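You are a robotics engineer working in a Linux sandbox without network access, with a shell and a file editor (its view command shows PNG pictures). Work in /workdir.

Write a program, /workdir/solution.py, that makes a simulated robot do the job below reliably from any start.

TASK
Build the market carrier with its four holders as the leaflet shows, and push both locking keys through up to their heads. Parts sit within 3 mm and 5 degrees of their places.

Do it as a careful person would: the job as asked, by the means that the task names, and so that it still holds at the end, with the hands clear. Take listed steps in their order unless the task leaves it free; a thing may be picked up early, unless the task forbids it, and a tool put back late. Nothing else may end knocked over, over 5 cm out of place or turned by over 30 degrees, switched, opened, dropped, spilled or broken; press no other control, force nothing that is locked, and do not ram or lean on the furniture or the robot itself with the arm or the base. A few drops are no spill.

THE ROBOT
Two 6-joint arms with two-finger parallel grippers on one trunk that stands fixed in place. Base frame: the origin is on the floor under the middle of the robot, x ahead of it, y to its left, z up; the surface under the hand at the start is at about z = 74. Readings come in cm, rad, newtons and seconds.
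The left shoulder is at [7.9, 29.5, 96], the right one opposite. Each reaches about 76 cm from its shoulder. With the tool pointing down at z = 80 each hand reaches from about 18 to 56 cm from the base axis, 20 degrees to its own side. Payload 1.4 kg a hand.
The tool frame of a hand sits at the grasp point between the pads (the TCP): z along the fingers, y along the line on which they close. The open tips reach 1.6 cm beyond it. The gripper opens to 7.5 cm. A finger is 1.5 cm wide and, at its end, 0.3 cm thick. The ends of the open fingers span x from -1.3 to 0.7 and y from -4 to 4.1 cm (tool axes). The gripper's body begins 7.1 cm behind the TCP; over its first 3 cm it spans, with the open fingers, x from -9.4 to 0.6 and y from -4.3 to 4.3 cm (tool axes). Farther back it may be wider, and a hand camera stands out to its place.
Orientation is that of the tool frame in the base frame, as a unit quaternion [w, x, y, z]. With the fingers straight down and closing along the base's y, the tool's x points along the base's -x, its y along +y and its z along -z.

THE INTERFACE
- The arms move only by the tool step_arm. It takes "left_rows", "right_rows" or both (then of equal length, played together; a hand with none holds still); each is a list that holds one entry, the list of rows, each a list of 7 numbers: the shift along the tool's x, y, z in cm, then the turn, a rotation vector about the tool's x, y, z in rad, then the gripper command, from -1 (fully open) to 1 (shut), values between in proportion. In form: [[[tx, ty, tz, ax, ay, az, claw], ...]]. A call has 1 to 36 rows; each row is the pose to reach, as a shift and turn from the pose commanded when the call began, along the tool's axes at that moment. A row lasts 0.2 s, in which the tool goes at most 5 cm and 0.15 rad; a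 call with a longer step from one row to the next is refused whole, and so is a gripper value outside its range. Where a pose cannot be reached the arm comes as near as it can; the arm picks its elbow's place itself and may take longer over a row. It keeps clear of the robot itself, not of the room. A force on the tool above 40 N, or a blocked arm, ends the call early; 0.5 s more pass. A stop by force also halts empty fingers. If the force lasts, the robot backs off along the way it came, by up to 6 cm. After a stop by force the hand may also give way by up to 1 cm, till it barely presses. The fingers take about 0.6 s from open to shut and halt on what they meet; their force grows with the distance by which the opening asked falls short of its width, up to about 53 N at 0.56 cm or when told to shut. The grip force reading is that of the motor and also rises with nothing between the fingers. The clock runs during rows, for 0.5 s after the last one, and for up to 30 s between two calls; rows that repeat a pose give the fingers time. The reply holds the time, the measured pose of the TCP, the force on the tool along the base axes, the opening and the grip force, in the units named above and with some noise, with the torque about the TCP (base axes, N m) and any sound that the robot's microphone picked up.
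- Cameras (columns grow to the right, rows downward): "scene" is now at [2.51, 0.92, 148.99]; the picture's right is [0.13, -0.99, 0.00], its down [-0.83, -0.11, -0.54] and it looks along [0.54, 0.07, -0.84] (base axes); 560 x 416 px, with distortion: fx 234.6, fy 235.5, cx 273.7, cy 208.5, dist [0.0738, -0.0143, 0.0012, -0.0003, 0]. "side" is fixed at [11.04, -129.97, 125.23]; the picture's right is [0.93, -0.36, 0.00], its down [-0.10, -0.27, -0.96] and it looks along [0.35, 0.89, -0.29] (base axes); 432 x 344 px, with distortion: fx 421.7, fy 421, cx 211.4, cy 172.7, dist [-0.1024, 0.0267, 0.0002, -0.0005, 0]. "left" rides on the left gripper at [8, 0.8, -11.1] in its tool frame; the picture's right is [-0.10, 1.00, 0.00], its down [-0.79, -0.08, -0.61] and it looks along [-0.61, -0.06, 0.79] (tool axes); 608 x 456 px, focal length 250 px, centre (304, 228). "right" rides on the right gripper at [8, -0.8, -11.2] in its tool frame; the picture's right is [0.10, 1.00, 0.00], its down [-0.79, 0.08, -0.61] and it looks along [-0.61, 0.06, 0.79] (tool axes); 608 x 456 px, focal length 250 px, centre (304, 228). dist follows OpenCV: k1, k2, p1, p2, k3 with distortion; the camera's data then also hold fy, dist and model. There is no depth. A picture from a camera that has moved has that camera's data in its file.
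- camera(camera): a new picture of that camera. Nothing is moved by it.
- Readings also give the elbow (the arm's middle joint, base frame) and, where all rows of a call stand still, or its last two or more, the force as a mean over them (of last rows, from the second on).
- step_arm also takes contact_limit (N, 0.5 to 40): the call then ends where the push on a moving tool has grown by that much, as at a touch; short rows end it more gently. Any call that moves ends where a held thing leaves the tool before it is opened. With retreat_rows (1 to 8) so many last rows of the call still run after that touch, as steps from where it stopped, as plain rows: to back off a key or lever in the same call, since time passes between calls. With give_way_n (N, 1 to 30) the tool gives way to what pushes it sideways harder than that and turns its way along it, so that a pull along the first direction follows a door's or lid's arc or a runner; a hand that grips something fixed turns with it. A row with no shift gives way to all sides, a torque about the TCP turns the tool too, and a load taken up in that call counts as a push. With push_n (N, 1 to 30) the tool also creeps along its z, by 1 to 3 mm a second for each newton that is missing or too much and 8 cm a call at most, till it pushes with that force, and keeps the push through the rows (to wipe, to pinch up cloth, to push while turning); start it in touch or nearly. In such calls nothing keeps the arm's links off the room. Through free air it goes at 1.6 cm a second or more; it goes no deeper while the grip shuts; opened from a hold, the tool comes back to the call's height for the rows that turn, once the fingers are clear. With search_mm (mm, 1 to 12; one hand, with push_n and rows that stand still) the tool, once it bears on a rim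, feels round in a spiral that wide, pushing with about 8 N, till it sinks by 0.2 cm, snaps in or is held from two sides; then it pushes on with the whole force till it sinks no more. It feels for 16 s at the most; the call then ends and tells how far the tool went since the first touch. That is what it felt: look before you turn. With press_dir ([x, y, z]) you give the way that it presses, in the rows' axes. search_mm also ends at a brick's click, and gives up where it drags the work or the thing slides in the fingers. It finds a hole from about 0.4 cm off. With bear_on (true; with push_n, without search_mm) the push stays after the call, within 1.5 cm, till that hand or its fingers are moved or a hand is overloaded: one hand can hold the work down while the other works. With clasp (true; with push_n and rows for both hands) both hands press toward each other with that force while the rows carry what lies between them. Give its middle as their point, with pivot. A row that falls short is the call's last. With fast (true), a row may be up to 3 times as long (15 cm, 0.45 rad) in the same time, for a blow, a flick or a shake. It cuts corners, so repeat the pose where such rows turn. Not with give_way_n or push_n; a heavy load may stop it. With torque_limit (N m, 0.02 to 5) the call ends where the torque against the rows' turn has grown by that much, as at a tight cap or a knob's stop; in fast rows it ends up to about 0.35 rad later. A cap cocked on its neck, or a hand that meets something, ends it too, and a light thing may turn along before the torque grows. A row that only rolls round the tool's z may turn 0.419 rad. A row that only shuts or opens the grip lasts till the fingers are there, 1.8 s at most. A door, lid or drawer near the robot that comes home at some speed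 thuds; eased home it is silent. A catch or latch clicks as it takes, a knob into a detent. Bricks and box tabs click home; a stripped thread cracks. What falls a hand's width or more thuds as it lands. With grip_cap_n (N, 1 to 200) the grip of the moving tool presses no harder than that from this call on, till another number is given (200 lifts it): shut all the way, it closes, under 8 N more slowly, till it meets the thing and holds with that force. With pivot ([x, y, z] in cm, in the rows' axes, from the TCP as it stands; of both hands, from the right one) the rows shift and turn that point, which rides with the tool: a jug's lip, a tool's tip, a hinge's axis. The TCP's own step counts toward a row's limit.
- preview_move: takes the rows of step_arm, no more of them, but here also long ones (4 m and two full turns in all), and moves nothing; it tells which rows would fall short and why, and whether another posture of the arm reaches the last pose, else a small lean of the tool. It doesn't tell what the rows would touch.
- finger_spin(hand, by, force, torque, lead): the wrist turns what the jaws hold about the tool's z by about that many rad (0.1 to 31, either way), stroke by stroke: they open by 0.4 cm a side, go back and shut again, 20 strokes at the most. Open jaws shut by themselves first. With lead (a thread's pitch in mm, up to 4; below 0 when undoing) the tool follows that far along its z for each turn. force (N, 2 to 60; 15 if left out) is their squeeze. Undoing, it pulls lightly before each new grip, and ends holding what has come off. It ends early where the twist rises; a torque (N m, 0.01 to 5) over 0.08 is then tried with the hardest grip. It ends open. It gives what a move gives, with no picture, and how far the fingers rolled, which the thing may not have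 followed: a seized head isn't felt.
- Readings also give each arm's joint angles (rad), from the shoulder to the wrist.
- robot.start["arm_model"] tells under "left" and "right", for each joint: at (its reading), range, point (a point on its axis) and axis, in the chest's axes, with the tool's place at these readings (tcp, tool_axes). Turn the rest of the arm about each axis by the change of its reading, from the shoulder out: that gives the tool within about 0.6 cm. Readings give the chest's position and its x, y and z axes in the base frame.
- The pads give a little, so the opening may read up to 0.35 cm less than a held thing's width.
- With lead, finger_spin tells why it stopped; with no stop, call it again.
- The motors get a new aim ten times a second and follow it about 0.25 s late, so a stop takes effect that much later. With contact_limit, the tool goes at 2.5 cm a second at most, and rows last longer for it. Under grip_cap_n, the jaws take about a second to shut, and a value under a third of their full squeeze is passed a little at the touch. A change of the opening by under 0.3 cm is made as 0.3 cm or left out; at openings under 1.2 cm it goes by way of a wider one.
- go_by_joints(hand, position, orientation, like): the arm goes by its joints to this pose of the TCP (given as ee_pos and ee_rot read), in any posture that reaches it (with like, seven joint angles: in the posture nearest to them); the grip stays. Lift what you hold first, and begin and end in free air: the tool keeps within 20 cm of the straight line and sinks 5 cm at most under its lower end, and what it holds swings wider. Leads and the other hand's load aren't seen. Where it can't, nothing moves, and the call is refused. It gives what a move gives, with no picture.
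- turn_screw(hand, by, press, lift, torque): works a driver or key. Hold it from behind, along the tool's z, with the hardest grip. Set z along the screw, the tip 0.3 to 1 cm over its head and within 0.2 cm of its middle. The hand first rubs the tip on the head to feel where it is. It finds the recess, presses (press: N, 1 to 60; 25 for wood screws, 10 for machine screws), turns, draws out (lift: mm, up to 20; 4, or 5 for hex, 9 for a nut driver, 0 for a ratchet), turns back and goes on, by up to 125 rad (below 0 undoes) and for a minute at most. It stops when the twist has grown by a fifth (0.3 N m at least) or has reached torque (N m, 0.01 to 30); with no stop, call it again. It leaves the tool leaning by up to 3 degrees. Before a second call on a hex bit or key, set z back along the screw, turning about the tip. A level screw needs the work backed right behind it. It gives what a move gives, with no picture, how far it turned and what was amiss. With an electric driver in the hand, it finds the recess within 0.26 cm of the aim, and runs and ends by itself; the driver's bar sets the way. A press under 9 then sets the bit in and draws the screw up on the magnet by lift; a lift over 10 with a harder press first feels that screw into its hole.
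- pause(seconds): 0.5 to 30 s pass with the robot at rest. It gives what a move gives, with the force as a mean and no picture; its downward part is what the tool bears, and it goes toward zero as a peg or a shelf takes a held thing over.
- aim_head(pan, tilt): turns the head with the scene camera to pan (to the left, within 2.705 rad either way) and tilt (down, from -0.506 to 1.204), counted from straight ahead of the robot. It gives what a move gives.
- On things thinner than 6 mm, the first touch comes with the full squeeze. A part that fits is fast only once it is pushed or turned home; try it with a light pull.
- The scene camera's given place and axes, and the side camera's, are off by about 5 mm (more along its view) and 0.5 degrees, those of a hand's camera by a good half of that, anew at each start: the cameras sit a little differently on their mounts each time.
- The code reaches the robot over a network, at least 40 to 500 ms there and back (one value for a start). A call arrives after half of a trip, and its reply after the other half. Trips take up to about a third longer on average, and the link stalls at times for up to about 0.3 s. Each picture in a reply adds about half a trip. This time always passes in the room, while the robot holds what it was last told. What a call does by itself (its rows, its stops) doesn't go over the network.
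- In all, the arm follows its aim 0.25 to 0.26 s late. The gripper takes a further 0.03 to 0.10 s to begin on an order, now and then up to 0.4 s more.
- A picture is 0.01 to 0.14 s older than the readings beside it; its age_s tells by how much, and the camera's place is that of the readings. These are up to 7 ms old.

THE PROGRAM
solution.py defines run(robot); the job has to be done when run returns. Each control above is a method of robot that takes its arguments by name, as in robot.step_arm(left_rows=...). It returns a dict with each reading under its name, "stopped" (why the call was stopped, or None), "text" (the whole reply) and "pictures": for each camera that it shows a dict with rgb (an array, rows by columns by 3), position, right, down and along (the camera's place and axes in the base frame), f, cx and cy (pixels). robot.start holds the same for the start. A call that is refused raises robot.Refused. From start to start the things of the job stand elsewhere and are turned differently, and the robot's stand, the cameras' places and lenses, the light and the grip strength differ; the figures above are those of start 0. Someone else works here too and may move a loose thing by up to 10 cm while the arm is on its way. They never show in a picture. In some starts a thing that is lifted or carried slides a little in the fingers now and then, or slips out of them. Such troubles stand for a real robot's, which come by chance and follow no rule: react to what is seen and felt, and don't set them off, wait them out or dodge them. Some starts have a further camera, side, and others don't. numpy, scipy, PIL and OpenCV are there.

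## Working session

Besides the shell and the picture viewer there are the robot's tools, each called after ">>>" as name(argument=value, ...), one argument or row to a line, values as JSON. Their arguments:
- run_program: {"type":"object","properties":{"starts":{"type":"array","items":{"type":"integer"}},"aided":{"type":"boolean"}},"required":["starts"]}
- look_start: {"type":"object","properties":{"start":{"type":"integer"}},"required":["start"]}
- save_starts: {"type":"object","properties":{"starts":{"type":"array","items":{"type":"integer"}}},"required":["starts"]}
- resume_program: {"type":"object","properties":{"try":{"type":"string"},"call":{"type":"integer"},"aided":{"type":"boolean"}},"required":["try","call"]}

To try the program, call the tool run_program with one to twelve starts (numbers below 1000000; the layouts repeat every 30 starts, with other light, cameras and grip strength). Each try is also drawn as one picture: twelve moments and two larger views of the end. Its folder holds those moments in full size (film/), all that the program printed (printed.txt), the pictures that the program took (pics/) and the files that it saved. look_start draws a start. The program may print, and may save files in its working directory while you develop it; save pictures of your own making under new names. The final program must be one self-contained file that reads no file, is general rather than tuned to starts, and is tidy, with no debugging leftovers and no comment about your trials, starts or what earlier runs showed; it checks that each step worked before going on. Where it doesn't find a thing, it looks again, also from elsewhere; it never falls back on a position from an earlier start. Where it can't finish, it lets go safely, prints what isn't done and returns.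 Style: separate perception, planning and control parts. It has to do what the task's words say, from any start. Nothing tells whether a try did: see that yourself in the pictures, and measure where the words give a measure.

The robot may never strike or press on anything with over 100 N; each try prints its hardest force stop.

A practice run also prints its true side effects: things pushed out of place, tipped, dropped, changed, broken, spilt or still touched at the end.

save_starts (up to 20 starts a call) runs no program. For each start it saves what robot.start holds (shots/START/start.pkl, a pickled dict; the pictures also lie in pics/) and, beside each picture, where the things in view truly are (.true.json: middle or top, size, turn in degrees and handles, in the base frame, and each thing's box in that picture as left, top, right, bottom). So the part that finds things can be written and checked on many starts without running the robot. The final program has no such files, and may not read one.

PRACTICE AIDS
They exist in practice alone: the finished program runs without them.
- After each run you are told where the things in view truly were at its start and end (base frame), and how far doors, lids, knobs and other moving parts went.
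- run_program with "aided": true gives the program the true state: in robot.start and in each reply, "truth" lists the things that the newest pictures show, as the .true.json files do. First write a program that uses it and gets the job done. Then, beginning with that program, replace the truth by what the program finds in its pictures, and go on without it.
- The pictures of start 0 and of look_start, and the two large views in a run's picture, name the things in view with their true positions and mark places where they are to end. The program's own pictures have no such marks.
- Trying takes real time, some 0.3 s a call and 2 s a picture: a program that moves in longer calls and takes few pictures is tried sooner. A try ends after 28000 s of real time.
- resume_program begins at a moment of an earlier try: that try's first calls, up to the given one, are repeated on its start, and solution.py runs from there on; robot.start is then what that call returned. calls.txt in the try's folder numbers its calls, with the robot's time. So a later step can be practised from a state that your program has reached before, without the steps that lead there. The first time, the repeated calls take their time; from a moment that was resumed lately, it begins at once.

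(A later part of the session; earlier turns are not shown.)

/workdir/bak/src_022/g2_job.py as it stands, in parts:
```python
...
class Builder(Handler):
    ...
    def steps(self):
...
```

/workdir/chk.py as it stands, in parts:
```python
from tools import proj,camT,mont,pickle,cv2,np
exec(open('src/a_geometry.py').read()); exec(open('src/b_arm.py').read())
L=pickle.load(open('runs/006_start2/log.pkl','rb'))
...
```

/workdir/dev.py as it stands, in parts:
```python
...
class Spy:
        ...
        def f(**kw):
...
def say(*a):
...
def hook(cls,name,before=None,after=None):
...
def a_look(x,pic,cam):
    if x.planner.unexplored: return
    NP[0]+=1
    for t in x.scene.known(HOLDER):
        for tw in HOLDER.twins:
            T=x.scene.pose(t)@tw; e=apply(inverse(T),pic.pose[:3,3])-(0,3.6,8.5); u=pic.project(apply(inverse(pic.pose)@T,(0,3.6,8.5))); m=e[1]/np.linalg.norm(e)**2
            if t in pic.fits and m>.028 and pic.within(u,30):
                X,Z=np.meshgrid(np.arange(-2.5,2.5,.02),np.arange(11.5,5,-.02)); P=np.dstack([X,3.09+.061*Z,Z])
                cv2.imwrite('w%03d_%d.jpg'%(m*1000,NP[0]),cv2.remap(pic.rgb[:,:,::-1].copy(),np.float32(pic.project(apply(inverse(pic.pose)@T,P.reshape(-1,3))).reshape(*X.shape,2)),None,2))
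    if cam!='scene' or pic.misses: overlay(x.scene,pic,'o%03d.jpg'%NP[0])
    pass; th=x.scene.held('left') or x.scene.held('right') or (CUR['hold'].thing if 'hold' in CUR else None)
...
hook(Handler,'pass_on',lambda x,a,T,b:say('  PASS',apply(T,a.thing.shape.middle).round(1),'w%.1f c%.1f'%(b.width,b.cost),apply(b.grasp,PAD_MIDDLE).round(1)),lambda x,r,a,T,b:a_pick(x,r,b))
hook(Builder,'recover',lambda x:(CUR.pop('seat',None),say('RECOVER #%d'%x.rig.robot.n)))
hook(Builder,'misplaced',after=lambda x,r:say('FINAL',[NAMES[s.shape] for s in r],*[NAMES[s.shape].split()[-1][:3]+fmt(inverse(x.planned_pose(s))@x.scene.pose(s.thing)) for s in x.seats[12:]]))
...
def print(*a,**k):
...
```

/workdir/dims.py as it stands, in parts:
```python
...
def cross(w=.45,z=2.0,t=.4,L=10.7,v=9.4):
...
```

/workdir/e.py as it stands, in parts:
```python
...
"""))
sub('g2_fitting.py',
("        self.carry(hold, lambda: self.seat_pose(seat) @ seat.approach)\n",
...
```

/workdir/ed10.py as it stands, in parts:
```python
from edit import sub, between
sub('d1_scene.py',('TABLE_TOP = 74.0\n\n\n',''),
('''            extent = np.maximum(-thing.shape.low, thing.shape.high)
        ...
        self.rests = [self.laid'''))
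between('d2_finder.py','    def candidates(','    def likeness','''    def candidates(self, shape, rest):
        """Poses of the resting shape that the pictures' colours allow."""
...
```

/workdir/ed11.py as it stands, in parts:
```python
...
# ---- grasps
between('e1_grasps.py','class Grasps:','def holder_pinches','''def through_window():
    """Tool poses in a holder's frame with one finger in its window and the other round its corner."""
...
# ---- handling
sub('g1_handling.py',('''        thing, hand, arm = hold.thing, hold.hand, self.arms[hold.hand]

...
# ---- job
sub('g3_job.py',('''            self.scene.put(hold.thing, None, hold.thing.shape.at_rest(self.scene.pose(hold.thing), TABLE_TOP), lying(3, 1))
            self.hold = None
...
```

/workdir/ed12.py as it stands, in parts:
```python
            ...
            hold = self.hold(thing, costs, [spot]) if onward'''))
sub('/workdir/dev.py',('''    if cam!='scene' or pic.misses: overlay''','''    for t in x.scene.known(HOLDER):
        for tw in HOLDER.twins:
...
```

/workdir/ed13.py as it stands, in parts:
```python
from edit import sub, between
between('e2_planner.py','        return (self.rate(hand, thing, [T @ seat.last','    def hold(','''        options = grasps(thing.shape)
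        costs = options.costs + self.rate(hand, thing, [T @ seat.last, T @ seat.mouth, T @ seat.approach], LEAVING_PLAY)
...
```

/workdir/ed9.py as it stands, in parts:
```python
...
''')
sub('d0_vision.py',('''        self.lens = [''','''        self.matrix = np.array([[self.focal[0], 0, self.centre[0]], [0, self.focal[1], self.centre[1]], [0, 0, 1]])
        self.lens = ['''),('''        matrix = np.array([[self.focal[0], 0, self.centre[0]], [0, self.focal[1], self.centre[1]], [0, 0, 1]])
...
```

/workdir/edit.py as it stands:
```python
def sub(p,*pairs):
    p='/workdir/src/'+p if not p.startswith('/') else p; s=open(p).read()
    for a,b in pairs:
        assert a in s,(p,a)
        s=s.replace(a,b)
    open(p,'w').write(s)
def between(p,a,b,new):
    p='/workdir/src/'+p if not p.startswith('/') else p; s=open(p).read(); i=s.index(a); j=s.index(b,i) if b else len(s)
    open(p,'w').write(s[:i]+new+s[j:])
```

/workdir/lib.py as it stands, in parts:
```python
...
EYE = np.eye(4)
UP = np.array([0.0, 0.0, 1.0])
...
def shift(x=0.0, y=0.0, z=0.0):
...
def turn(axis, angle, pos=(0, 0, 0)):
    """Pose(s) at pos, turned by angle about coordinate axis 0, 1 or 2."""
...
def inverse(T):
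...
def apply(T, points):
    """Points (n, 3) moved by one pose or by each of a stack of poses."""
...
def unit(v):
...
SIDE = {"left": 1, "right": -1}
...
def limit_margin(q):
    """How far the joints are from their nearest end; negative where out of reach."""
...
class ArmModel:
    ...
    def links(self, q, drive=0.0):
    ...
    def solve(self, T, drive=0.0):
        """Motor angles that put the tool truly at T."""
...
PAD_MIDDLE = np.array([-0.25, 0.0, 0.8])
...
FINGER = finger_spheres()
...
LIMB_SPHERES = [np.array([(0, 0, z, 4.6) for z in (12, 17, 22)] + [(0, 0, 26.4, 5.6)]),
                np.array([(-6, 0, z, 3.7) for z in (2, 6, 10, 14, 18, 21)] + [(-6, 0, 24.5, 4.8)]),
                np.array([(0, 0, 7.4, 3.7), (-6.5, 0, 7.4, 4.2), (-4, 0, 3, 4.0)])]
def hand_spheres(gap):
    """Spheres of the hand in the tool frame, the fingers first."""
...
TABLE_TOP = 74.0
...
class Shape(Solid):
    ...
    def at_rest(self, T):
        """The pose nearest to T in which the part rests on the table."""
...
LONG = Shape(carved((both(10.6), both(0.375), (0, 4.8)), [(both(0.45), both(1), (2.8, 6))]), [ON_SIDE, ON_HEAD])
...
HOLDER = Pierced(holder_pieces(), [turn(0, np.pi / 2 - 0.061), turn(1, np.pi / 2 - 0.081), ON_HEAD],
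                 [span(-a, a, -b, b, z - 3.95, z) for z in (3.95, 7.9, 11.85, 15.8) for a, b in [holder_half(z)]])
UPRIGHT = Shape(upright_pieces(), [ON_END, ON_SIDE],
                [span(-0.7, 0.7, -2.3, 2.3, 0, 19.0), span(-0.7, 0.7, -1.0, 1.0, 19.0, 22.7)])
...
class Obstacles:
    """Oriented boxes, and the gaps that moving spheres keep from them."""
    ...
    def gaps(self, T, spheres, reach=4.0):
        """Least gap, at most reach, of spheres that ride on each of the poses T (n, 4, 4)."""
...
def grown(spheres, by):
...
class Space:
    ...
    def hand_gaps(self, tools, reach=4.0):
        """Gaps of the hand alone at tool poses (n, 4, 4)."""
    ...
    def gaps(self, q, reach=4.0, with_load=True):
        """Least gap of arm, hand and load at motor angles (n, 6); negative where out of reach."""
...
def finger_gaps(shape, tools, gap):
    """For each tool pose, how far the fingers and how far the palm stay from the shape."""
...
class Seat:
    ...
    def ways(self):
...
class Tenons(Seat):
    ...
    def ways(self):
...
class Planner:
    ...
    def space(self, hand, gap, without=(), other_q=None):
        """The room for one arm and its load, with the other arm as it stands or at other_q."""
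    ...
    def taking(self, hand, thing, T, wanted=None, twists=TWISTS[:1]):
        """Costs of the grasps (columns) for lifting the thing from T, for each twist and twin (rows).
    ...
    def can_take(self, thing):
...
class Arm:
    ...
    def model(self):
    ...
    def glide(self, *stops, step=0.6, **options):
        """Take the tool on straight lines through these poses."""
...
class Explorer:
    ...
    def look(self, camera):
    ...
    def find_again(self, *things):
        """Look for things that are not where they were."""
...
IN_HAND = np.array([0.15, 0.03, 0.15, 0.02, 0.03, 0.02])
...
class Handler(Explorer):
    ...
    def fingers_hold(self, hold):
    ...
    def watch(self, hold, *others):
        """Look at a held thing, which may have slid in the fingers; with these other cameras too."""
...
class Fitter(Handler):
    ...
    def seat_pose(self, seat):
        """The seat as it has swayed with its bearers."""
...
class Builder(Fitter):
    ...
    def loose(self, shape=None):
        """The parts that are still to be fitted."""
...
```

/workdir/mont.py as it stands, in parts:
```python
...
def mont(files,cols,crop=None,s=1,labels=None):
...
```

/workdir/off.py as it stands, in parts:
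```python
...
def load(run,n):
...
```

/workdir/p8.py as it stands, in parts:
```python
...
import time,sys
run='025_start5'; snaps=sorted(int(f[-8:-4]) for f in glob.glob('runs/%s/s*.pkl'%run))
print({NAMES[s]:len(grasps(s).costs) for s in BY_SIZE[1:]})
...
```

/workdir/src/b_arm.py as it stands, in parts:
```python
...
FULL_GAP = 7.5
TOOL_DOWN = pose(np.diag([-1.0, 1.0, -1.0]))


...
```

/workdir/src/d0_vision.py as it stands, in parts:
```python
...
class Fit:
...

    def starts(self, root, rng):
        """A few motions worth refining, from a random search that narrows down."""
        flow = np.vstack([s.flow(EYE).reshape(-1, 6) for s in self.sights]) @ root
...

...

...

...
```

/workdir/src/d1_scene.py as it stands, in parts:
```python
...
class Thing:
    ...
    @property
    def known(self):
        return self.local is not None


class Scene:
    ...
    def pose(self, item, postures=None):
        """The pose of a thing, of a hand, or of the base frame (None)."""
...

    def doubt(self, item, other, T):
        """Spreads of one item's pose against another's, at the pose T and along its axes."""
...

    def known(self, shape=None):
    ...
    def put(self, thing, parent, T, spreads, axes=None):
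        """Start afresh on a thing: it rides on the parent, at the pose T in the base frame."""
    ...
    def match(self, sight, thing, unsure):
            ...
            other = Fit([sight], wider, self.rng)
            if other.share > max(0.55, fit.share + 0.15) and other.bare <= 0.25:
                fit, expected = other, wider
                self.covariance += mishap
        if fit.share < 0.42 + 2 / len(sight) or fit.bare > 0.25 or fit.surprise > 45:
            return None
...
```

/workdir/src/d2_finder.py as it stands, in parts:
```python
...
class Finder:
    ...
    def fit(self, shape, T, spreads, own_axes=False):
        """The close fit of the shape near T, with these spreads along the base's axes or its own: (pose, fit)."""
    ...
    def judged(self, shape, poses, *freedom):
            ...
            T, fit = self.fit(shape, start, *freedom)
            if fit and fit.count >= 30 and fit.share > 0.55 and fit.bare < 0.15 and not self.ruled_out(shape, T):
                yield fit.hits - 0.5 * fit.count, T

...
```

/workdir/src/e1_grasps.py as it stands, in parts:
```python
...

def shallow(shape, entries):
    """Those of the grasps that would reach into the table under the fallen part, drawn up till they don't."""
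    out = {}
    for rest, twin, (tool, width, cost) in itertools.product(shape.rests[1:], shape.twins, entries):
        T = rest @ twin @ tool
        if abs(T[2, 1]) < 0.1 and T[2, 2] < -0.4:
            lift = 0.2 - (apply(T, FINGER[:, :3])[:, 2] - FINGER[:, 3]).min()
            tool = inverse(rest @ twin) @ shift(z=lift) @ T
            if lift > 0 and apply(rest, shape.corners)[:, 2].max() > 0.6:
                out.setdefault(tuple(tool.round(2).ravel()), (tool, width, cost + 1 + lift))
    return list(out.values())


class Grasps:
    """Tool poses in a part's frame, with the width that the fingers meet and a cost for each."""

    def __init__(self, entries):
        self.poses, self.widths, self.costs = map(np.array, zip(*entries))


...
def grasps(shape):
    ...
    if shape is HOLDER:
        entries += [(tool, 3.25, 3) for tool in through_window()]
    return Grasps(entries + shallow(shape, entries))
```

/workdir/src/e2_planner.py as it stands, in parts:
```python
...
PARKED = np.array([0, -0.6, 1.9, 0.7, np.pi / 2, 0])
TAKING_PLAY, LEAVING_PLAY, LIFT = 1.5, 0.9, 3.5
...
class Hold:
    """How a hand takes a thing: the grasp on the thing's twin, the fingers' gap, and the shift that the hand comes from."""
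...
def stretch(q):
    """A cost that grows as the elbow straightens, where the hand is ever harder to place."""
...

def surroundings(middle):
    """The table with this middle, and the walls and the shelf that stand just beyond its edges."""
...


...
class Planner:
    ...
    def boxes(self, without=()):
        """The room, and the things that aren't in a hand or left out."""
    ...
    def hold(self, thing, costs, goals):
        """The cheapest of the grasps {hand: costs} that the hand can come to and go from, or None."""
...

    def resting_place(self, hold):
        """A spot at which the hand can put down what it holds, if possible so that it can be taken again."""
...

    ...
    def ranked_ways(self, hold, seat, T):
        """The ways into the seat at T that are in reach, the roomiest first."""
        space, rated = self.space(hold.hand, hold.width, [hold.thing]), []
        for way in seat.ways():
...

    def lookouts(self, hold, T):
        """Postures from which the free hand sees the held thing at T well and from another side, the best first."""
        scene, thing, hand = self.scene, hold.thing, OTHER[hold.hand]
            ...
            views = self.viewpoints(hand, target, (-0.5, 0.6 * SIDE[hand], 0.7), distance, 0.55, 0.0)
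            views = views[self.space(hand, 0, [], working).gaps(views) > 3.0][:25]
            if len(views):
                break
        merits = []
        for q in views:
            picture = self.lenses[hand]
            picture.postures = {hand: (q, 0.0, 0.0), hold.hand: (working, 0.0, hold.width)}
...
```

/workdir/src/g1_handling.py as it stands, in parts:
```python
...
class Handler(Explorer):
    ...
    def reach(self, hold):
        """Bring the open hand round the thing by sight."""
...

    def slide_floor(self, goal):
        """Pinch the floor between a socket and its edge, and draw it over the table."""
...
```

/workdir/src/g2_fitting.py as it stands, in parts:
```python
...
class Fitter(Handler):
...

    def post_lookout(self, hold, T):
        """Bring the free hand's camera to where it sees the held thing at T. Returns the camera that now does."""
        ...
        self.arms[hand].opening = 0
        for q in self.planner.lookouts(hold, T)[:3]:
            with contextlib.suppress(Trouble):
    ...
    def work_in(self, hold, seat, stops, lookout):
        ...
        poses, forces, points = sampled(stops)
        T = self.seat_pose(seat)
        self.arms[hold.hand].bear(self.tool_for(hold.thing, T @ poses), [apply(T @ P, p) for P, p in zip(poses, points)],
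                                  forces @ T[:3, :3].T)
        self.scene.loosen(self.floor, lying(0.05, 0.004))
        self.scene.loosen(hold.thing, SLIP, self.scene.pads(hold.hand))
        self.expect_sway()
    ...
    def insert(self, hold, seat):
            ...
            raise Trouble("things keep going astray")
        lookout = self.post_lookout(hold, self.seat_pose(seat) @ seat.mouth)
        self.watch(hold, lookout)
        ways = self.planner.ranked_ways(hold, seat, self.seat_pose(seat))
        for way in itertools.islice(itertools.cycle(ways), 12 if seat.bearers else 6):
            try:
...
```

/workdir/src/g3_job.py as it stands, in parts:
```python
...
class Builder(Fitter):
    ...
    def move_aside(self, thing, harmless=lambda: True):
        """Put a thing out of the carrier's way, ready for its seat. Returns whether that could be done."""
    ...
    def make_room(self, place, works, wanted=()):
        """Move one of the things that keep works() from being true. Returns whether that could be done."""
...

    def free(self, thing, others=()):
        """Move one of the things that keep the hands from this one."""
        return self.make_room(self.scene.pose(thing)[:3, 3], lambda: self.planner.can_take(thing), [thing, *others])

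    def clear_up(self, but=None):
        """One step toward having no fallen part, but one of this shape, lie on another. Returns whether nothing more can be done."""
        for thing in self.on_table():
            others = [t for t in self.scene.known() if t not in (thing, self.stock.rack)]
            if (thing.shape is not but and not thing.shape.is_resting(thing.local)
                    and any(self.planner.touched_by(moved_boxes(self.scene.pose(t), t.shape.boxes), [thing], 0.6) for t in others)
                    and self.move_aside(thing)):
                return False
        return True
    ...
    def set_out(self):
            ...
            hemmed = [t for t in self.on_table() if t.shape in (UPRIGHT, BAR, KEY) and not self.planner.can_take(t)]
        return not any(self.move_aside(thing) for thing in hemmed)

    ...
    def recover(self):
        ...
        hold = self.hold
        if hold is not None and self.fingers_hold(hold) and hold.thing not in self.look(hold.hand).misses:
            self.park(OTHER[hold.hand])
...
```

```bash
cd /workdir && cat > ed14.py <<'EOF'
from edit import sub, between
between('e1_grasps.py','def shallow','class Grasps','''def shallow(shape, entries):
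    """Those of the grasps that would reach into the table under the fallen part, drawn up till they don't.

    On a flat part they are also drawn up as far as they still hold, since it may lie tilted.
    """
    out = {}
    for rest, twin, (tool, width, cost) in itertools.product(shape.rests[1:], shape.twins, entries):
        T, top = rest @ twin @ tool, apply(rest, shape.corners)[:, 2].max()
        if abs(T[2, 1]) < 0.1 and T[2, 2] < -0.4 and top > 0.6:
            tips = (apply(T, FINGER[:, :3])[:, 2] - FINGER[:, 3]).min()
            for height in (0.2, top - 0.65)[:1 + (1 < top < 2)]:
                tool = inverse(rest @ twin) @ shift(z=height - tips) @ T
                if height > tips:
                    out.setdefault(tuple(tool.round(2).ravel()), (tool, width, cost + 1 + 3 * height - tips))
    return list(out.values())


''')
sub('d1_scene.py',("and other.bare <= 0.25:","and other.stands():"),("if fit.share < 0.42 + 2 / len(sight) or fit.bare > 0.25 or","if fit.share < 0.42 + 2 / len(sight) or not fit.stands() or"))
sub('d2_finder.py',("fit.share > 0.55 and fit.bare < 0.15 and","fit.share > 0.55 and fit.stands() and"))
sub('d0_vision.py',('''    def starts(self, root, rng):''','''    def stands(self):
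        """Whether the colours bear the fit out, or its edges leave no doubt; wood looks grey in a cold light."""
        return self.bare < 0.2 or self.share > 0.6 + 6 / self.count

    def starts(self, root, rng):'''))
EOF
python3 ed14.py; cat > c2.py <<'EOF'
from off import *
for run,n,f in(('026_start25',714,lambda T:T[0,3]>50),('026_start7',58,lambda T:apply(T,UPRIGHT.middle)[0]>70),('026_start7',58,lambda T:apply(T,UPRIGHT.middle)[0]<70),('026_start16',528,lambda T:T[2,2]<.5),('026_start16',89,lambda T:T[2,2]<.5)):
    n=min((int(f[-8:-4]) for f in glob.glob('runs/%s/s*.pkl'%run)),key=lambda k:abs(k-n))
    x=load(run,n); th=[t for t in x.loose(UPRIGHT) if f(t.local)][0]; P=x.planner
    print(run,n,len(grasps(UPRIGHT).costs),{h:np.sort(P.taking(h,th,th.local).ravel())[:3] for h in SIDE},P.can_take(th))
x=load('026_start8',294); L=pickle.load(open('runs/026_start8/log.pkl','rb')); sc=x.scene
post={h:[(l[3],l[4],l[6]) for l in L if l[1]==h and l[0]<=317][-1] for h in SIDE}; sc.postures=post
seat=next(s for s in x.seats if s.thing is None); th=max(x.loose(LONG),key=lambda t:sc.pose(t)[1,3]); T=x.seat_pose(seat); sc.put(th,'right',T@seat.approach,IN_HAND)
sp=x.planner.space('right',.75,[th])
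for way in seat.ways():
    q=sp.model.solve(T@np.array([s.pose for s in way])@inverse(th.local)); l=sp.model.links(q)
    print(sp.gaps(q,1.,False).min(),limit_margin(q).min(),sp.hand_gaps(l[3]).min(),[sp.things.gaps(T_,grown(s,.8)).min().round(1) for T_,s in zip(l,LIMB_SPHERES)],q[0])
EOF
python3 c2.py
```

```text
026_start25 714 1032 {'left': array([inf, inf, inf]), 'right': array([0.85, 0.85, 0.94])} True
026_start7 58 1032 {'left': array([inf, inf, inf]), 'right': array([1.08, 1.08,  inf])} True
026_start7 58 1032 {'left': array([inf, inf, inf]), 'right': array([0.32, 0.32, 0.33])} True
026_start16 528 1032 {'left': array([inf, inf, inf]), 'right': array([inf, inf, inf])} False
026_start16 91 1032 {'left': array([inf, inf, inf]), 'right': array([inf, inf, inf])} False
-1.0 -1.0 1.5058135986328125 [np.float64(4.0), np.float64(4.0), np.float64(4.0)] [ 0.36   nan   nan   nan  0.75 -0.96]
-0.1781470775604248 0.6384066346161402 1.5058212280273438 [np.float64(4.0), np.float64(4.0), np.float64(4.0)] [ 0.42  0.87  1.44  0.13  0.91 -0.9 ]
-1.0 -1.0 1.5058212280273438 [np.float64(4.0), np.float64(4.0), np.float64(4.0)] [ 0.39   nan   nan   nan  0.87 -0.97]
-1.1831061840057373 0.6384066346161402 1.5058135986328125 [np.float64(4.0), np.float64(4.0), np.float64(4.0)] [ 0.44  0.89  1.34  0.29  1.02 -0.95]
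```

```bash
cd /workdir && cat > ed15.py <<'EOF'
from edit import sub, between
sub('e2_planner.py',('self.space(hold.hand, hold.width, [hold.thing]), []','self.space(hold.hand, hold.width, [hold.thing], PARKED), []'),
('''    def lookouts(self, hold, T):
        """Postures from which the free hand sees the held thing at T well and from another side, the best first."""''','''    def lookouts(self, hold, T, others):
        """Postures from which the free hand sees the held thing at T well and from another side, the best first.

        They also leave room for holding it at the other poses.
        """'''),
('''            views = views[self.space(hand, 0, [], working).gaps(views) > 3.0][:25]
''','''            for q in (working, *scene.arms[hold.hand].solve(np.array(others) @ inverse(thing.local))):
                views = views[self.space(hand, 0, [], q).gaps(views) > 3.0]
'''),('        for q in views:\n            picture','        for q in views[:25]:\n            picture'))
sub('g2_fitting.py',('def post_lookout(self, hold, T):','def post_lookout(self, hold, T, others):'),('lookouts(hold, T)','lookouts(hold, T, others)'),
('''        lookout = self.post_lookout(hold, self.seat_pose(seat) @ seat.mouth)
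        self.watch(hold, lookout)
        ways = self.planner.ranked_ways(hold, seat, self.seat_pose(seat))
''','''        T = self.seat_pose(seat)
        ways = self.planner.ranked_ways(hold, seat, T)
        lookout = self.post_lookout(hold, T @ seat.mouth, [T @ way[0].pose for way in ways])
        self.watch(hold, lookout)
'''))
sub('e1_grasps.py',('(tool, 3.25, 3)','(tool, 3.15, 3)'))
sub('g3_job.py',("if hold is not None and self.fingers_hold(hold) and hold.thing not in self.look(hold.hand).misses:","if hold is not None and self.fingers_hold(hold) and (hold.width > 0.6 or hold.thing not in self.look(hold.hand).misses):"))
sub('b_arm.py',('TOOL_DOWN = pose(np.diag([-1.0, 1.0, -1.0]))\n',''))
between('d1_scene.py','    def doubt(','    def known(','')
EOF
python3 ed15.py; python3 lint.py; python3 - <<'EOF'
import glob,cv2
from mont import mont
cv2.imwrite('v.jpg',mont(sorted(glob.glob('runs/026_start16/o*.jpg'))[1:4:2],2,s=.42),[1,85])
EOF
```

```text
undefined set() set() unused set() long lines 2
```

View /workdir/v.jpg

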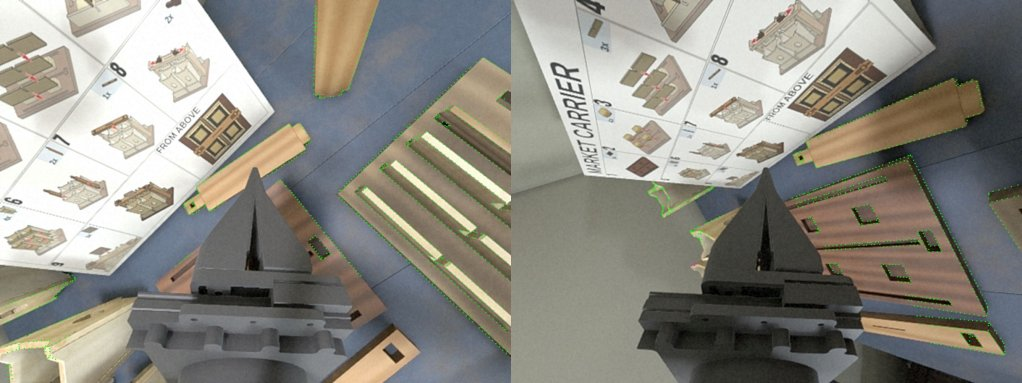

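```bash
cd /workdir && cat > ed16.py <<'EOF'
from edit import sub, between
sub('e2_planner.py',('def surroundings(middle):','''def shoved(shape, T, point, step, count):
    """Poses through which a part that lies at T goes when this point of it is taken so many steps."""
    poses = [T]
    for k in range(count):
        lever = (point + k * step - apply(poses[-1], shape.middle)) * (1, 1, 0)
        spin = np.cross(lever, step)[2] / (lever @ lever + shape.radius ** 2 / 4)
        poses.append(turn(2, spin, point + (k + 1) * step) @ shift(*-point - k * step) @ poses[-1])
    return np.array(poses)


def surroundings(middle):'''),
('''    def resting_place(self, hold):''','''    def random_shove(self, hand, thing):
        """A pose of the shut hand beside a lying thing, the point at which it will touch, and the direction."""
        shape, T, rng = thing.shape, self.scene.pose(thing), self.rng
        axis = rng.choice([axis for axis in T[:3, :3].T if abs(axis[2]) < 0.72])
        step = apply(turn(2, rng.choice((0, np.pi)) + rng.uniform(-0.3, 0.3)), unit(axis * (1, 1, 0)))
        x, y, z = apply(T, rng.choice(shape.inner))
        tool = (turn(2, np.arctan2(y - 30 * SIDE[hand], x - 6) + rng.uniform(-0.5, 0.5), (x, y, 0))
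                @ turn(1, np.pi - rng.uniform(0, 1.1)) @ turn(2, rng.uniform(-1.7, 1.7)) @ shift(*-PAD_MIDDLE))
        tool[2, 3] += max(z - 0.6, TABLE_TOP + 0.5) - apply(tool, hand_spheres(0)[:, :3])[:, 2].min()
        tools = turn(2, np.zeros(30), np.outer(np.arange(30) * -0.25, step)) @ tool
        clear = finger_gaps(shape, inverse(T) @ tools, 0)[0] > 0.35
        tool = tools[clear.argmax()]
        return (tool, apply(tool, PAD_MIDDLE) + step, step) if clear.any() else None

    def shove(self, thing):
        """A hold beside a low thing, and the way along which that shoves it to where it can be taken; or None."""
        shape, T, found = thing.shape, self.scene.pose(thing), []
        others = Obstacles(self.boxes([thing])[1:])
        spaces = {hand: self.space(hand, 0, [thing], PARKED) for hand in SIDE}
        for hand in list(SIDE) * 400:
            shove, count = self.random_shove(hand, thing), self.rng.integers(3, 12)
            if shove is None or shove[1][2] > TABLE_TOP + 4:
                continue
            tool, point, step = shove
            q = spaces[hand].model.solve(np.array([shift(z=LIFT), *(shift(*k * step) for k in range(count + 2))]) @ tool)
            room, margin, poses = spaces[hand].gaps(q, 1.5).min(), limit_margin(q).min(), shoved(shape, T, point, step, count)
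            gaps = others.gaps(poses, shape.spheres)
            if room > 0.25 and margin > 0.1 and gaps.min() > min(gaps[0], 0.5) - 0.2 and self.over_table(apply(poses[-1], shape.middle)):
                taking = min(self.taking(taker, thing, shape.at_rest(poses[-1])).min() for taker in SIDE)
                cost = 2 * taking + 0.3 / room + 0.12 / margin + stretch(q).max()
                if cost < np.inf:
                    found.append((Hold(thing, hand, EYE, inverse(T) @ tool, 0, 0, cost, shift(z=LIFT)), (count + 0.5) * step))
        return min(found, key=lambda item: item[0].cost, default=None)

    def over_table(self, point):
        table, half = self.room[0]
        return (np.abs(point - table[:3, 3]) < half - 5)[:2].all()

    def resting_place(self, hold):'''))
sub('g1_handling.py',('    def slide_floor(self, goal):','''    def shove(self, hold, way):
        """Shove a thing along the way with the shut fingers, and see where it has got to."""
        arm = self.arms[hold.hand]
        self.reach(hold)
        end = shift(*way) @ arm.tool()
        arm.glide(end, shift(*-0.5 * unit(way)) @ end, shift(*LIFT * UP - unit(way)) @ end, step=0.3)
        self.find_again(hold.thing)

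    def slide_floor(self, goal):'''))
between('g3_job.py','    def free(self','    def clear_up','''    def free(self, thing, others=()):
        """Move one of the things that keep the hands from this one, or else shove it. Returns whether that could be done."""
        if self.planner.can_take(thing):
            return False
        if self.make_room(self.scene.pose(thing)[:3, 3], lambda: self.planner.can_take(thing), [thing, *others]):
            return True
        plan = self.planner.shove(thing) if thing.parent is None else None
        if plan:
            self.shove(*plan)
        return plan is not None

''')
sub('g3_job.py',('        return not any(self.move_aside(thing) for thing in hemmed)','        return not any(self.move_aside(thing) or (thing.local[2, 2] < 0.9 and self.free(thing)) for thing in hemmed)'))
sub('/workdir/dev.py',("hook(Builder,'recover'","hook(Handler,'shove',lambda x,h,w:say('SLIDE shove',w.round(1)))\nhook(Builder,'recover'"))
between('/workdir/dev.py','    for t in x.scene.known(HOLDER):',"    if cam!='scene' or pic.misses: overlay",'')
EOF
python3 ed16.py; python3 lint.py; cat > c2.py <<'EOF'
from off import *
import time
x=load('026_start16',91); th=[t for t in x.loose(UPRIGHT) if t.local[2,2]<.5][0]; P=x.planner
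for k in range(4):
    t0=time.time(); r=P.shove(th)
    print(time.time()-t0,r and (r[0].hand,r[0].cost,r[0].tool(th.local)[:3,2:].T,r[1]))
EOF
python3 c2.py | tr -s ' \n' ' '
```

```text
undefined set() set() unused set() long lines 2
1.99442458152771 None 1.7904462814331055 None 1.7604703903198242 None 1.929192304611206 None 
```

```bash
cd /workdir && ls && wc -l src/*.py && cat c2.py && cat off.py
```

```text
b1.py
b2.py
b3.py
b4.py
bak
c2.py
cal0.py
cal2.pkl
cams6.pkl
cams6b.pkl
cat.py
chk.py
ctl0.py
d1.py
d2.py
d3.py
d4.py
dev.py
dfit.py
dims.py
e.py
ed.py
ed1.py
ed10.py
ed11.py
ed12.py
ed13.py
ed14.py
ed15.py
ed16.py
ed2.py
ed3.py
ed4.py
ed5.py
ed6.py
ed7.py
ed8.py
ed9.py
edit.py
exp_base.py
fake.py
fl1.py
fl2.py
gr.py
grmodel.py
h1.py
h2.py
k1.py
kfit.py
kfit2.py
kin.py
l1.py
l2.py
lag2.py
lagscan.py
lib.py
lint.py
log.pkl
m1.py
m2.py
m3.py
m4.py
main0.py
mkexp.sh
mont.py
off.py
p1.py
p2.py
p3.py
p4.py
p4a.txt
p4b.txt
p5.py
p6.py
p7.py
p8.py
p8a.txt
p8b.txt
pics
plot.py
room.py
rs.py
runs
s1.py
s2.py
s3.py
shots
sol_survey.py
solution.py
src
start0
sv.py
sw1.py
sw2.py
t.py
t1.py
t2.py
t3.py
tools.py
tr.sh
trace.pkl
up.py
v
v.jpg
w.sh
   119 src/a_geometry.py
   174 src/b_arm.py
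    97 src/c0_shape.py
   183 src/c1_kit.py
   220 src/d0_vision.py
   230 src/d1_scene.py
   292 src/d2_finder.py
    86 src/d3_stock.py
   145 src/e0_collision.py
   112 src/e1_grasps.py
   128 src/e1b_seats.py
   435 src/e2_planner.py
   219 src/f0_arm.py
   169 src/g0_survey.py
   165 src/g1_handling.py
   167 src/g2_fitting.py
   259 src/g3_job.py
  3200 total
from off import *
import time
x=load('026_start16',91); th=[t for t in x.loose(UPRIGHT) if t.local[2,2]<.5][0]; P=x.planner
for k in range(4):
    t0=time.time(); r=P.shove(th)
    print(time.time()-t0,r and (r[0].hand,r[0].cost,r[0].tool(th.local)[:3,2:].T,r[1]))
# offline: a Builder from a snapshot
import sys,glob,pickle,importlib,cat
open('/workdir/lib.py','w').write(cat.source())
from lib import *
import lib
np.set_printoptions(suppress=True,linewidth=200,precision=2)
class R:
    class Refused(Exception): pass
    def __init__(s): s.start=pickle.load(open('/workdir/shots/2/start.pkl','rb'))
def load(run,n):
    d=pickle.load(open(glob.glob('/workdir/runs/%s*/s%04d.pkl'%(run,n))[0],'rb'))
    x=Builder(R()); sc=x.scene; th=lambda i:i if i is None or i in SIDE else sc.things[i]
    for h,a in x.arms.items():
        v=dict(d['arms'][h]); vars(a.friction).update(v.pop('fr')); vars(a).update(v); sc.arms[h].nominal_seat,sc.arms[h].errors=d['models'][h]
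    sc.head,sc.covariance,sc.postures=d['head'],d['cov'],x.rig.postures()
    for t,(p,l) in zip(sc.things,d['things']): t.parent,t.local=th(p),l
    x.stock.table,x.stock.leaflet=d['table'],d['leaflet']; sc.furniture=[(LEAFLET,d['leaflet'],.3)]
    x.planner.room=surroundings(d['table'])+moved_boxes(d['leaflet'],LEAFLET.boxes); x.planner.unexplored=[]
    x.seats=leaflet_seats(np.sign(sc.pose(x.floor)[0,1]))
    for s,(t,short) in zip(x.seats,d['seats']): s.thing,s.short=th(t),short
    return x
def listing(x):
    for t in x.scene.known(): print(t.name,x.scene.pose(t)[:3,3].round(1),getattr(t.parent,'name',t.parent))
import json,os
def pics_of(run):
    d=glob.glob('/workdir/runs/%s*'%run)[0]; L=pickle.load(open(d+'/log.pkl','rb'))
    ns=[int(l.split()[0]) for l in open(d+'/calls.txt') if l.split()[-1]=='camera']
    fs=[f for f in sorted(glob.glob(d+'/pics/*.png'),key=lambda f:int(os.path.basename(f).split('_')[0])) if not os.path.basename(f).startswith('000')]
    for n,f in zip(ns,fs):
        cam=f[:-4].split('_')[-1]; j=f[:-4]+'.json'
        if os.path.exists(j): data=json.load(open(j)); pics_of.last[cam]=data
        else: data=pics_of.last[cam]
        post={h:[(l[3],l[4],l[6]) for l in L if l[1]==h and l[0]<=n][-1] for h in SIDE}
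        yield n,(lambda cam=cam,data=data,f=f,post=post:Picture(cam,dict(data,rgb=cv2.imread(f)[:,:,::-1]),post))
pics_of.last={}
def fresh(run,snapn):
    x=load(run,snapn); sc=x.scene
    for t in sc.things: t.local=t.parent=None
    for m in sc.arms.values(): m.errors[:]=0
    sc.head[:]=0; sc.covariance=np.diag(sc.SPREAD**2); sc.furniture=[]; x.stock.table=None
    return x
def overlay(sc,pic,s=1):
    im=cv2.resize(pic.rgb[:,:,::-1],None,fx=s,fy=s,interpolation=cv2.INTER_CUBIC); im=np.uint8(255*(im/255)**.75); scr=sc.screens(pic)
    for t in sc.known():
        for u in sc.sight(pic,t,scr).traced(EYE)[0]: cv2.circle(im,tuple(np.int32(((u+.5)*s-.5)*16)),14,(0,255,0) if t in pic.fits else (255,0,255),-1,cv2.LINE_AA,4)
    return im
def pics2(run,x,lo=0,hi=10**9):
    """pictures with postures from their own json (and the log, where there is one)"""
    d=glob.glob('/workdir/runs/%s*'%run)[0]; L=pickle.load(open(d+'/log.pkl','rb')) if os.path.exists(d+'/log.pkl') else []
    ns=[int(l.split()[0]) for l in open(d+'/calls.txt') if l.split()[-1]=='camera']
    fs=[f for f in sorted(glob.glob(d+'/pics/*.png'),key=lambda f:int(os.path.basename(f).split('_')[0])) if not os.path.basename(f).startswith('000')]
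    last={c:json.load(open(d+'/pics/000_%s.json'%c)) for c in('scene','left','right')}; out=[]
    for n,f in zip(ns,fs):
        cam=f[:-4].split('_')[-1]; j=f[:-4]+'.json'
        if os.path.exists(j): last[cam]=json.load(open(j))
        if not lo<=n<=hi: continue
        post={h:([(PARKED,np.zeros(6),0)]+[(l[3],l[4],l[6]) for l in L if l[1]==h and l[0]<=n])[-1] for h in SIDE}
        p=Picture(cam,dict(last[cam],rgb=cv2.imread(f)[:,:,::-1].copy()),post); p.n=n
        if cam in SIDE: post[cam]=(joint_angles(SIDE[cam],p.given@inverse(x.scene.arms[cam].nominal_seat)),*post[cam][1:])
        out.append(p)
    return out
```

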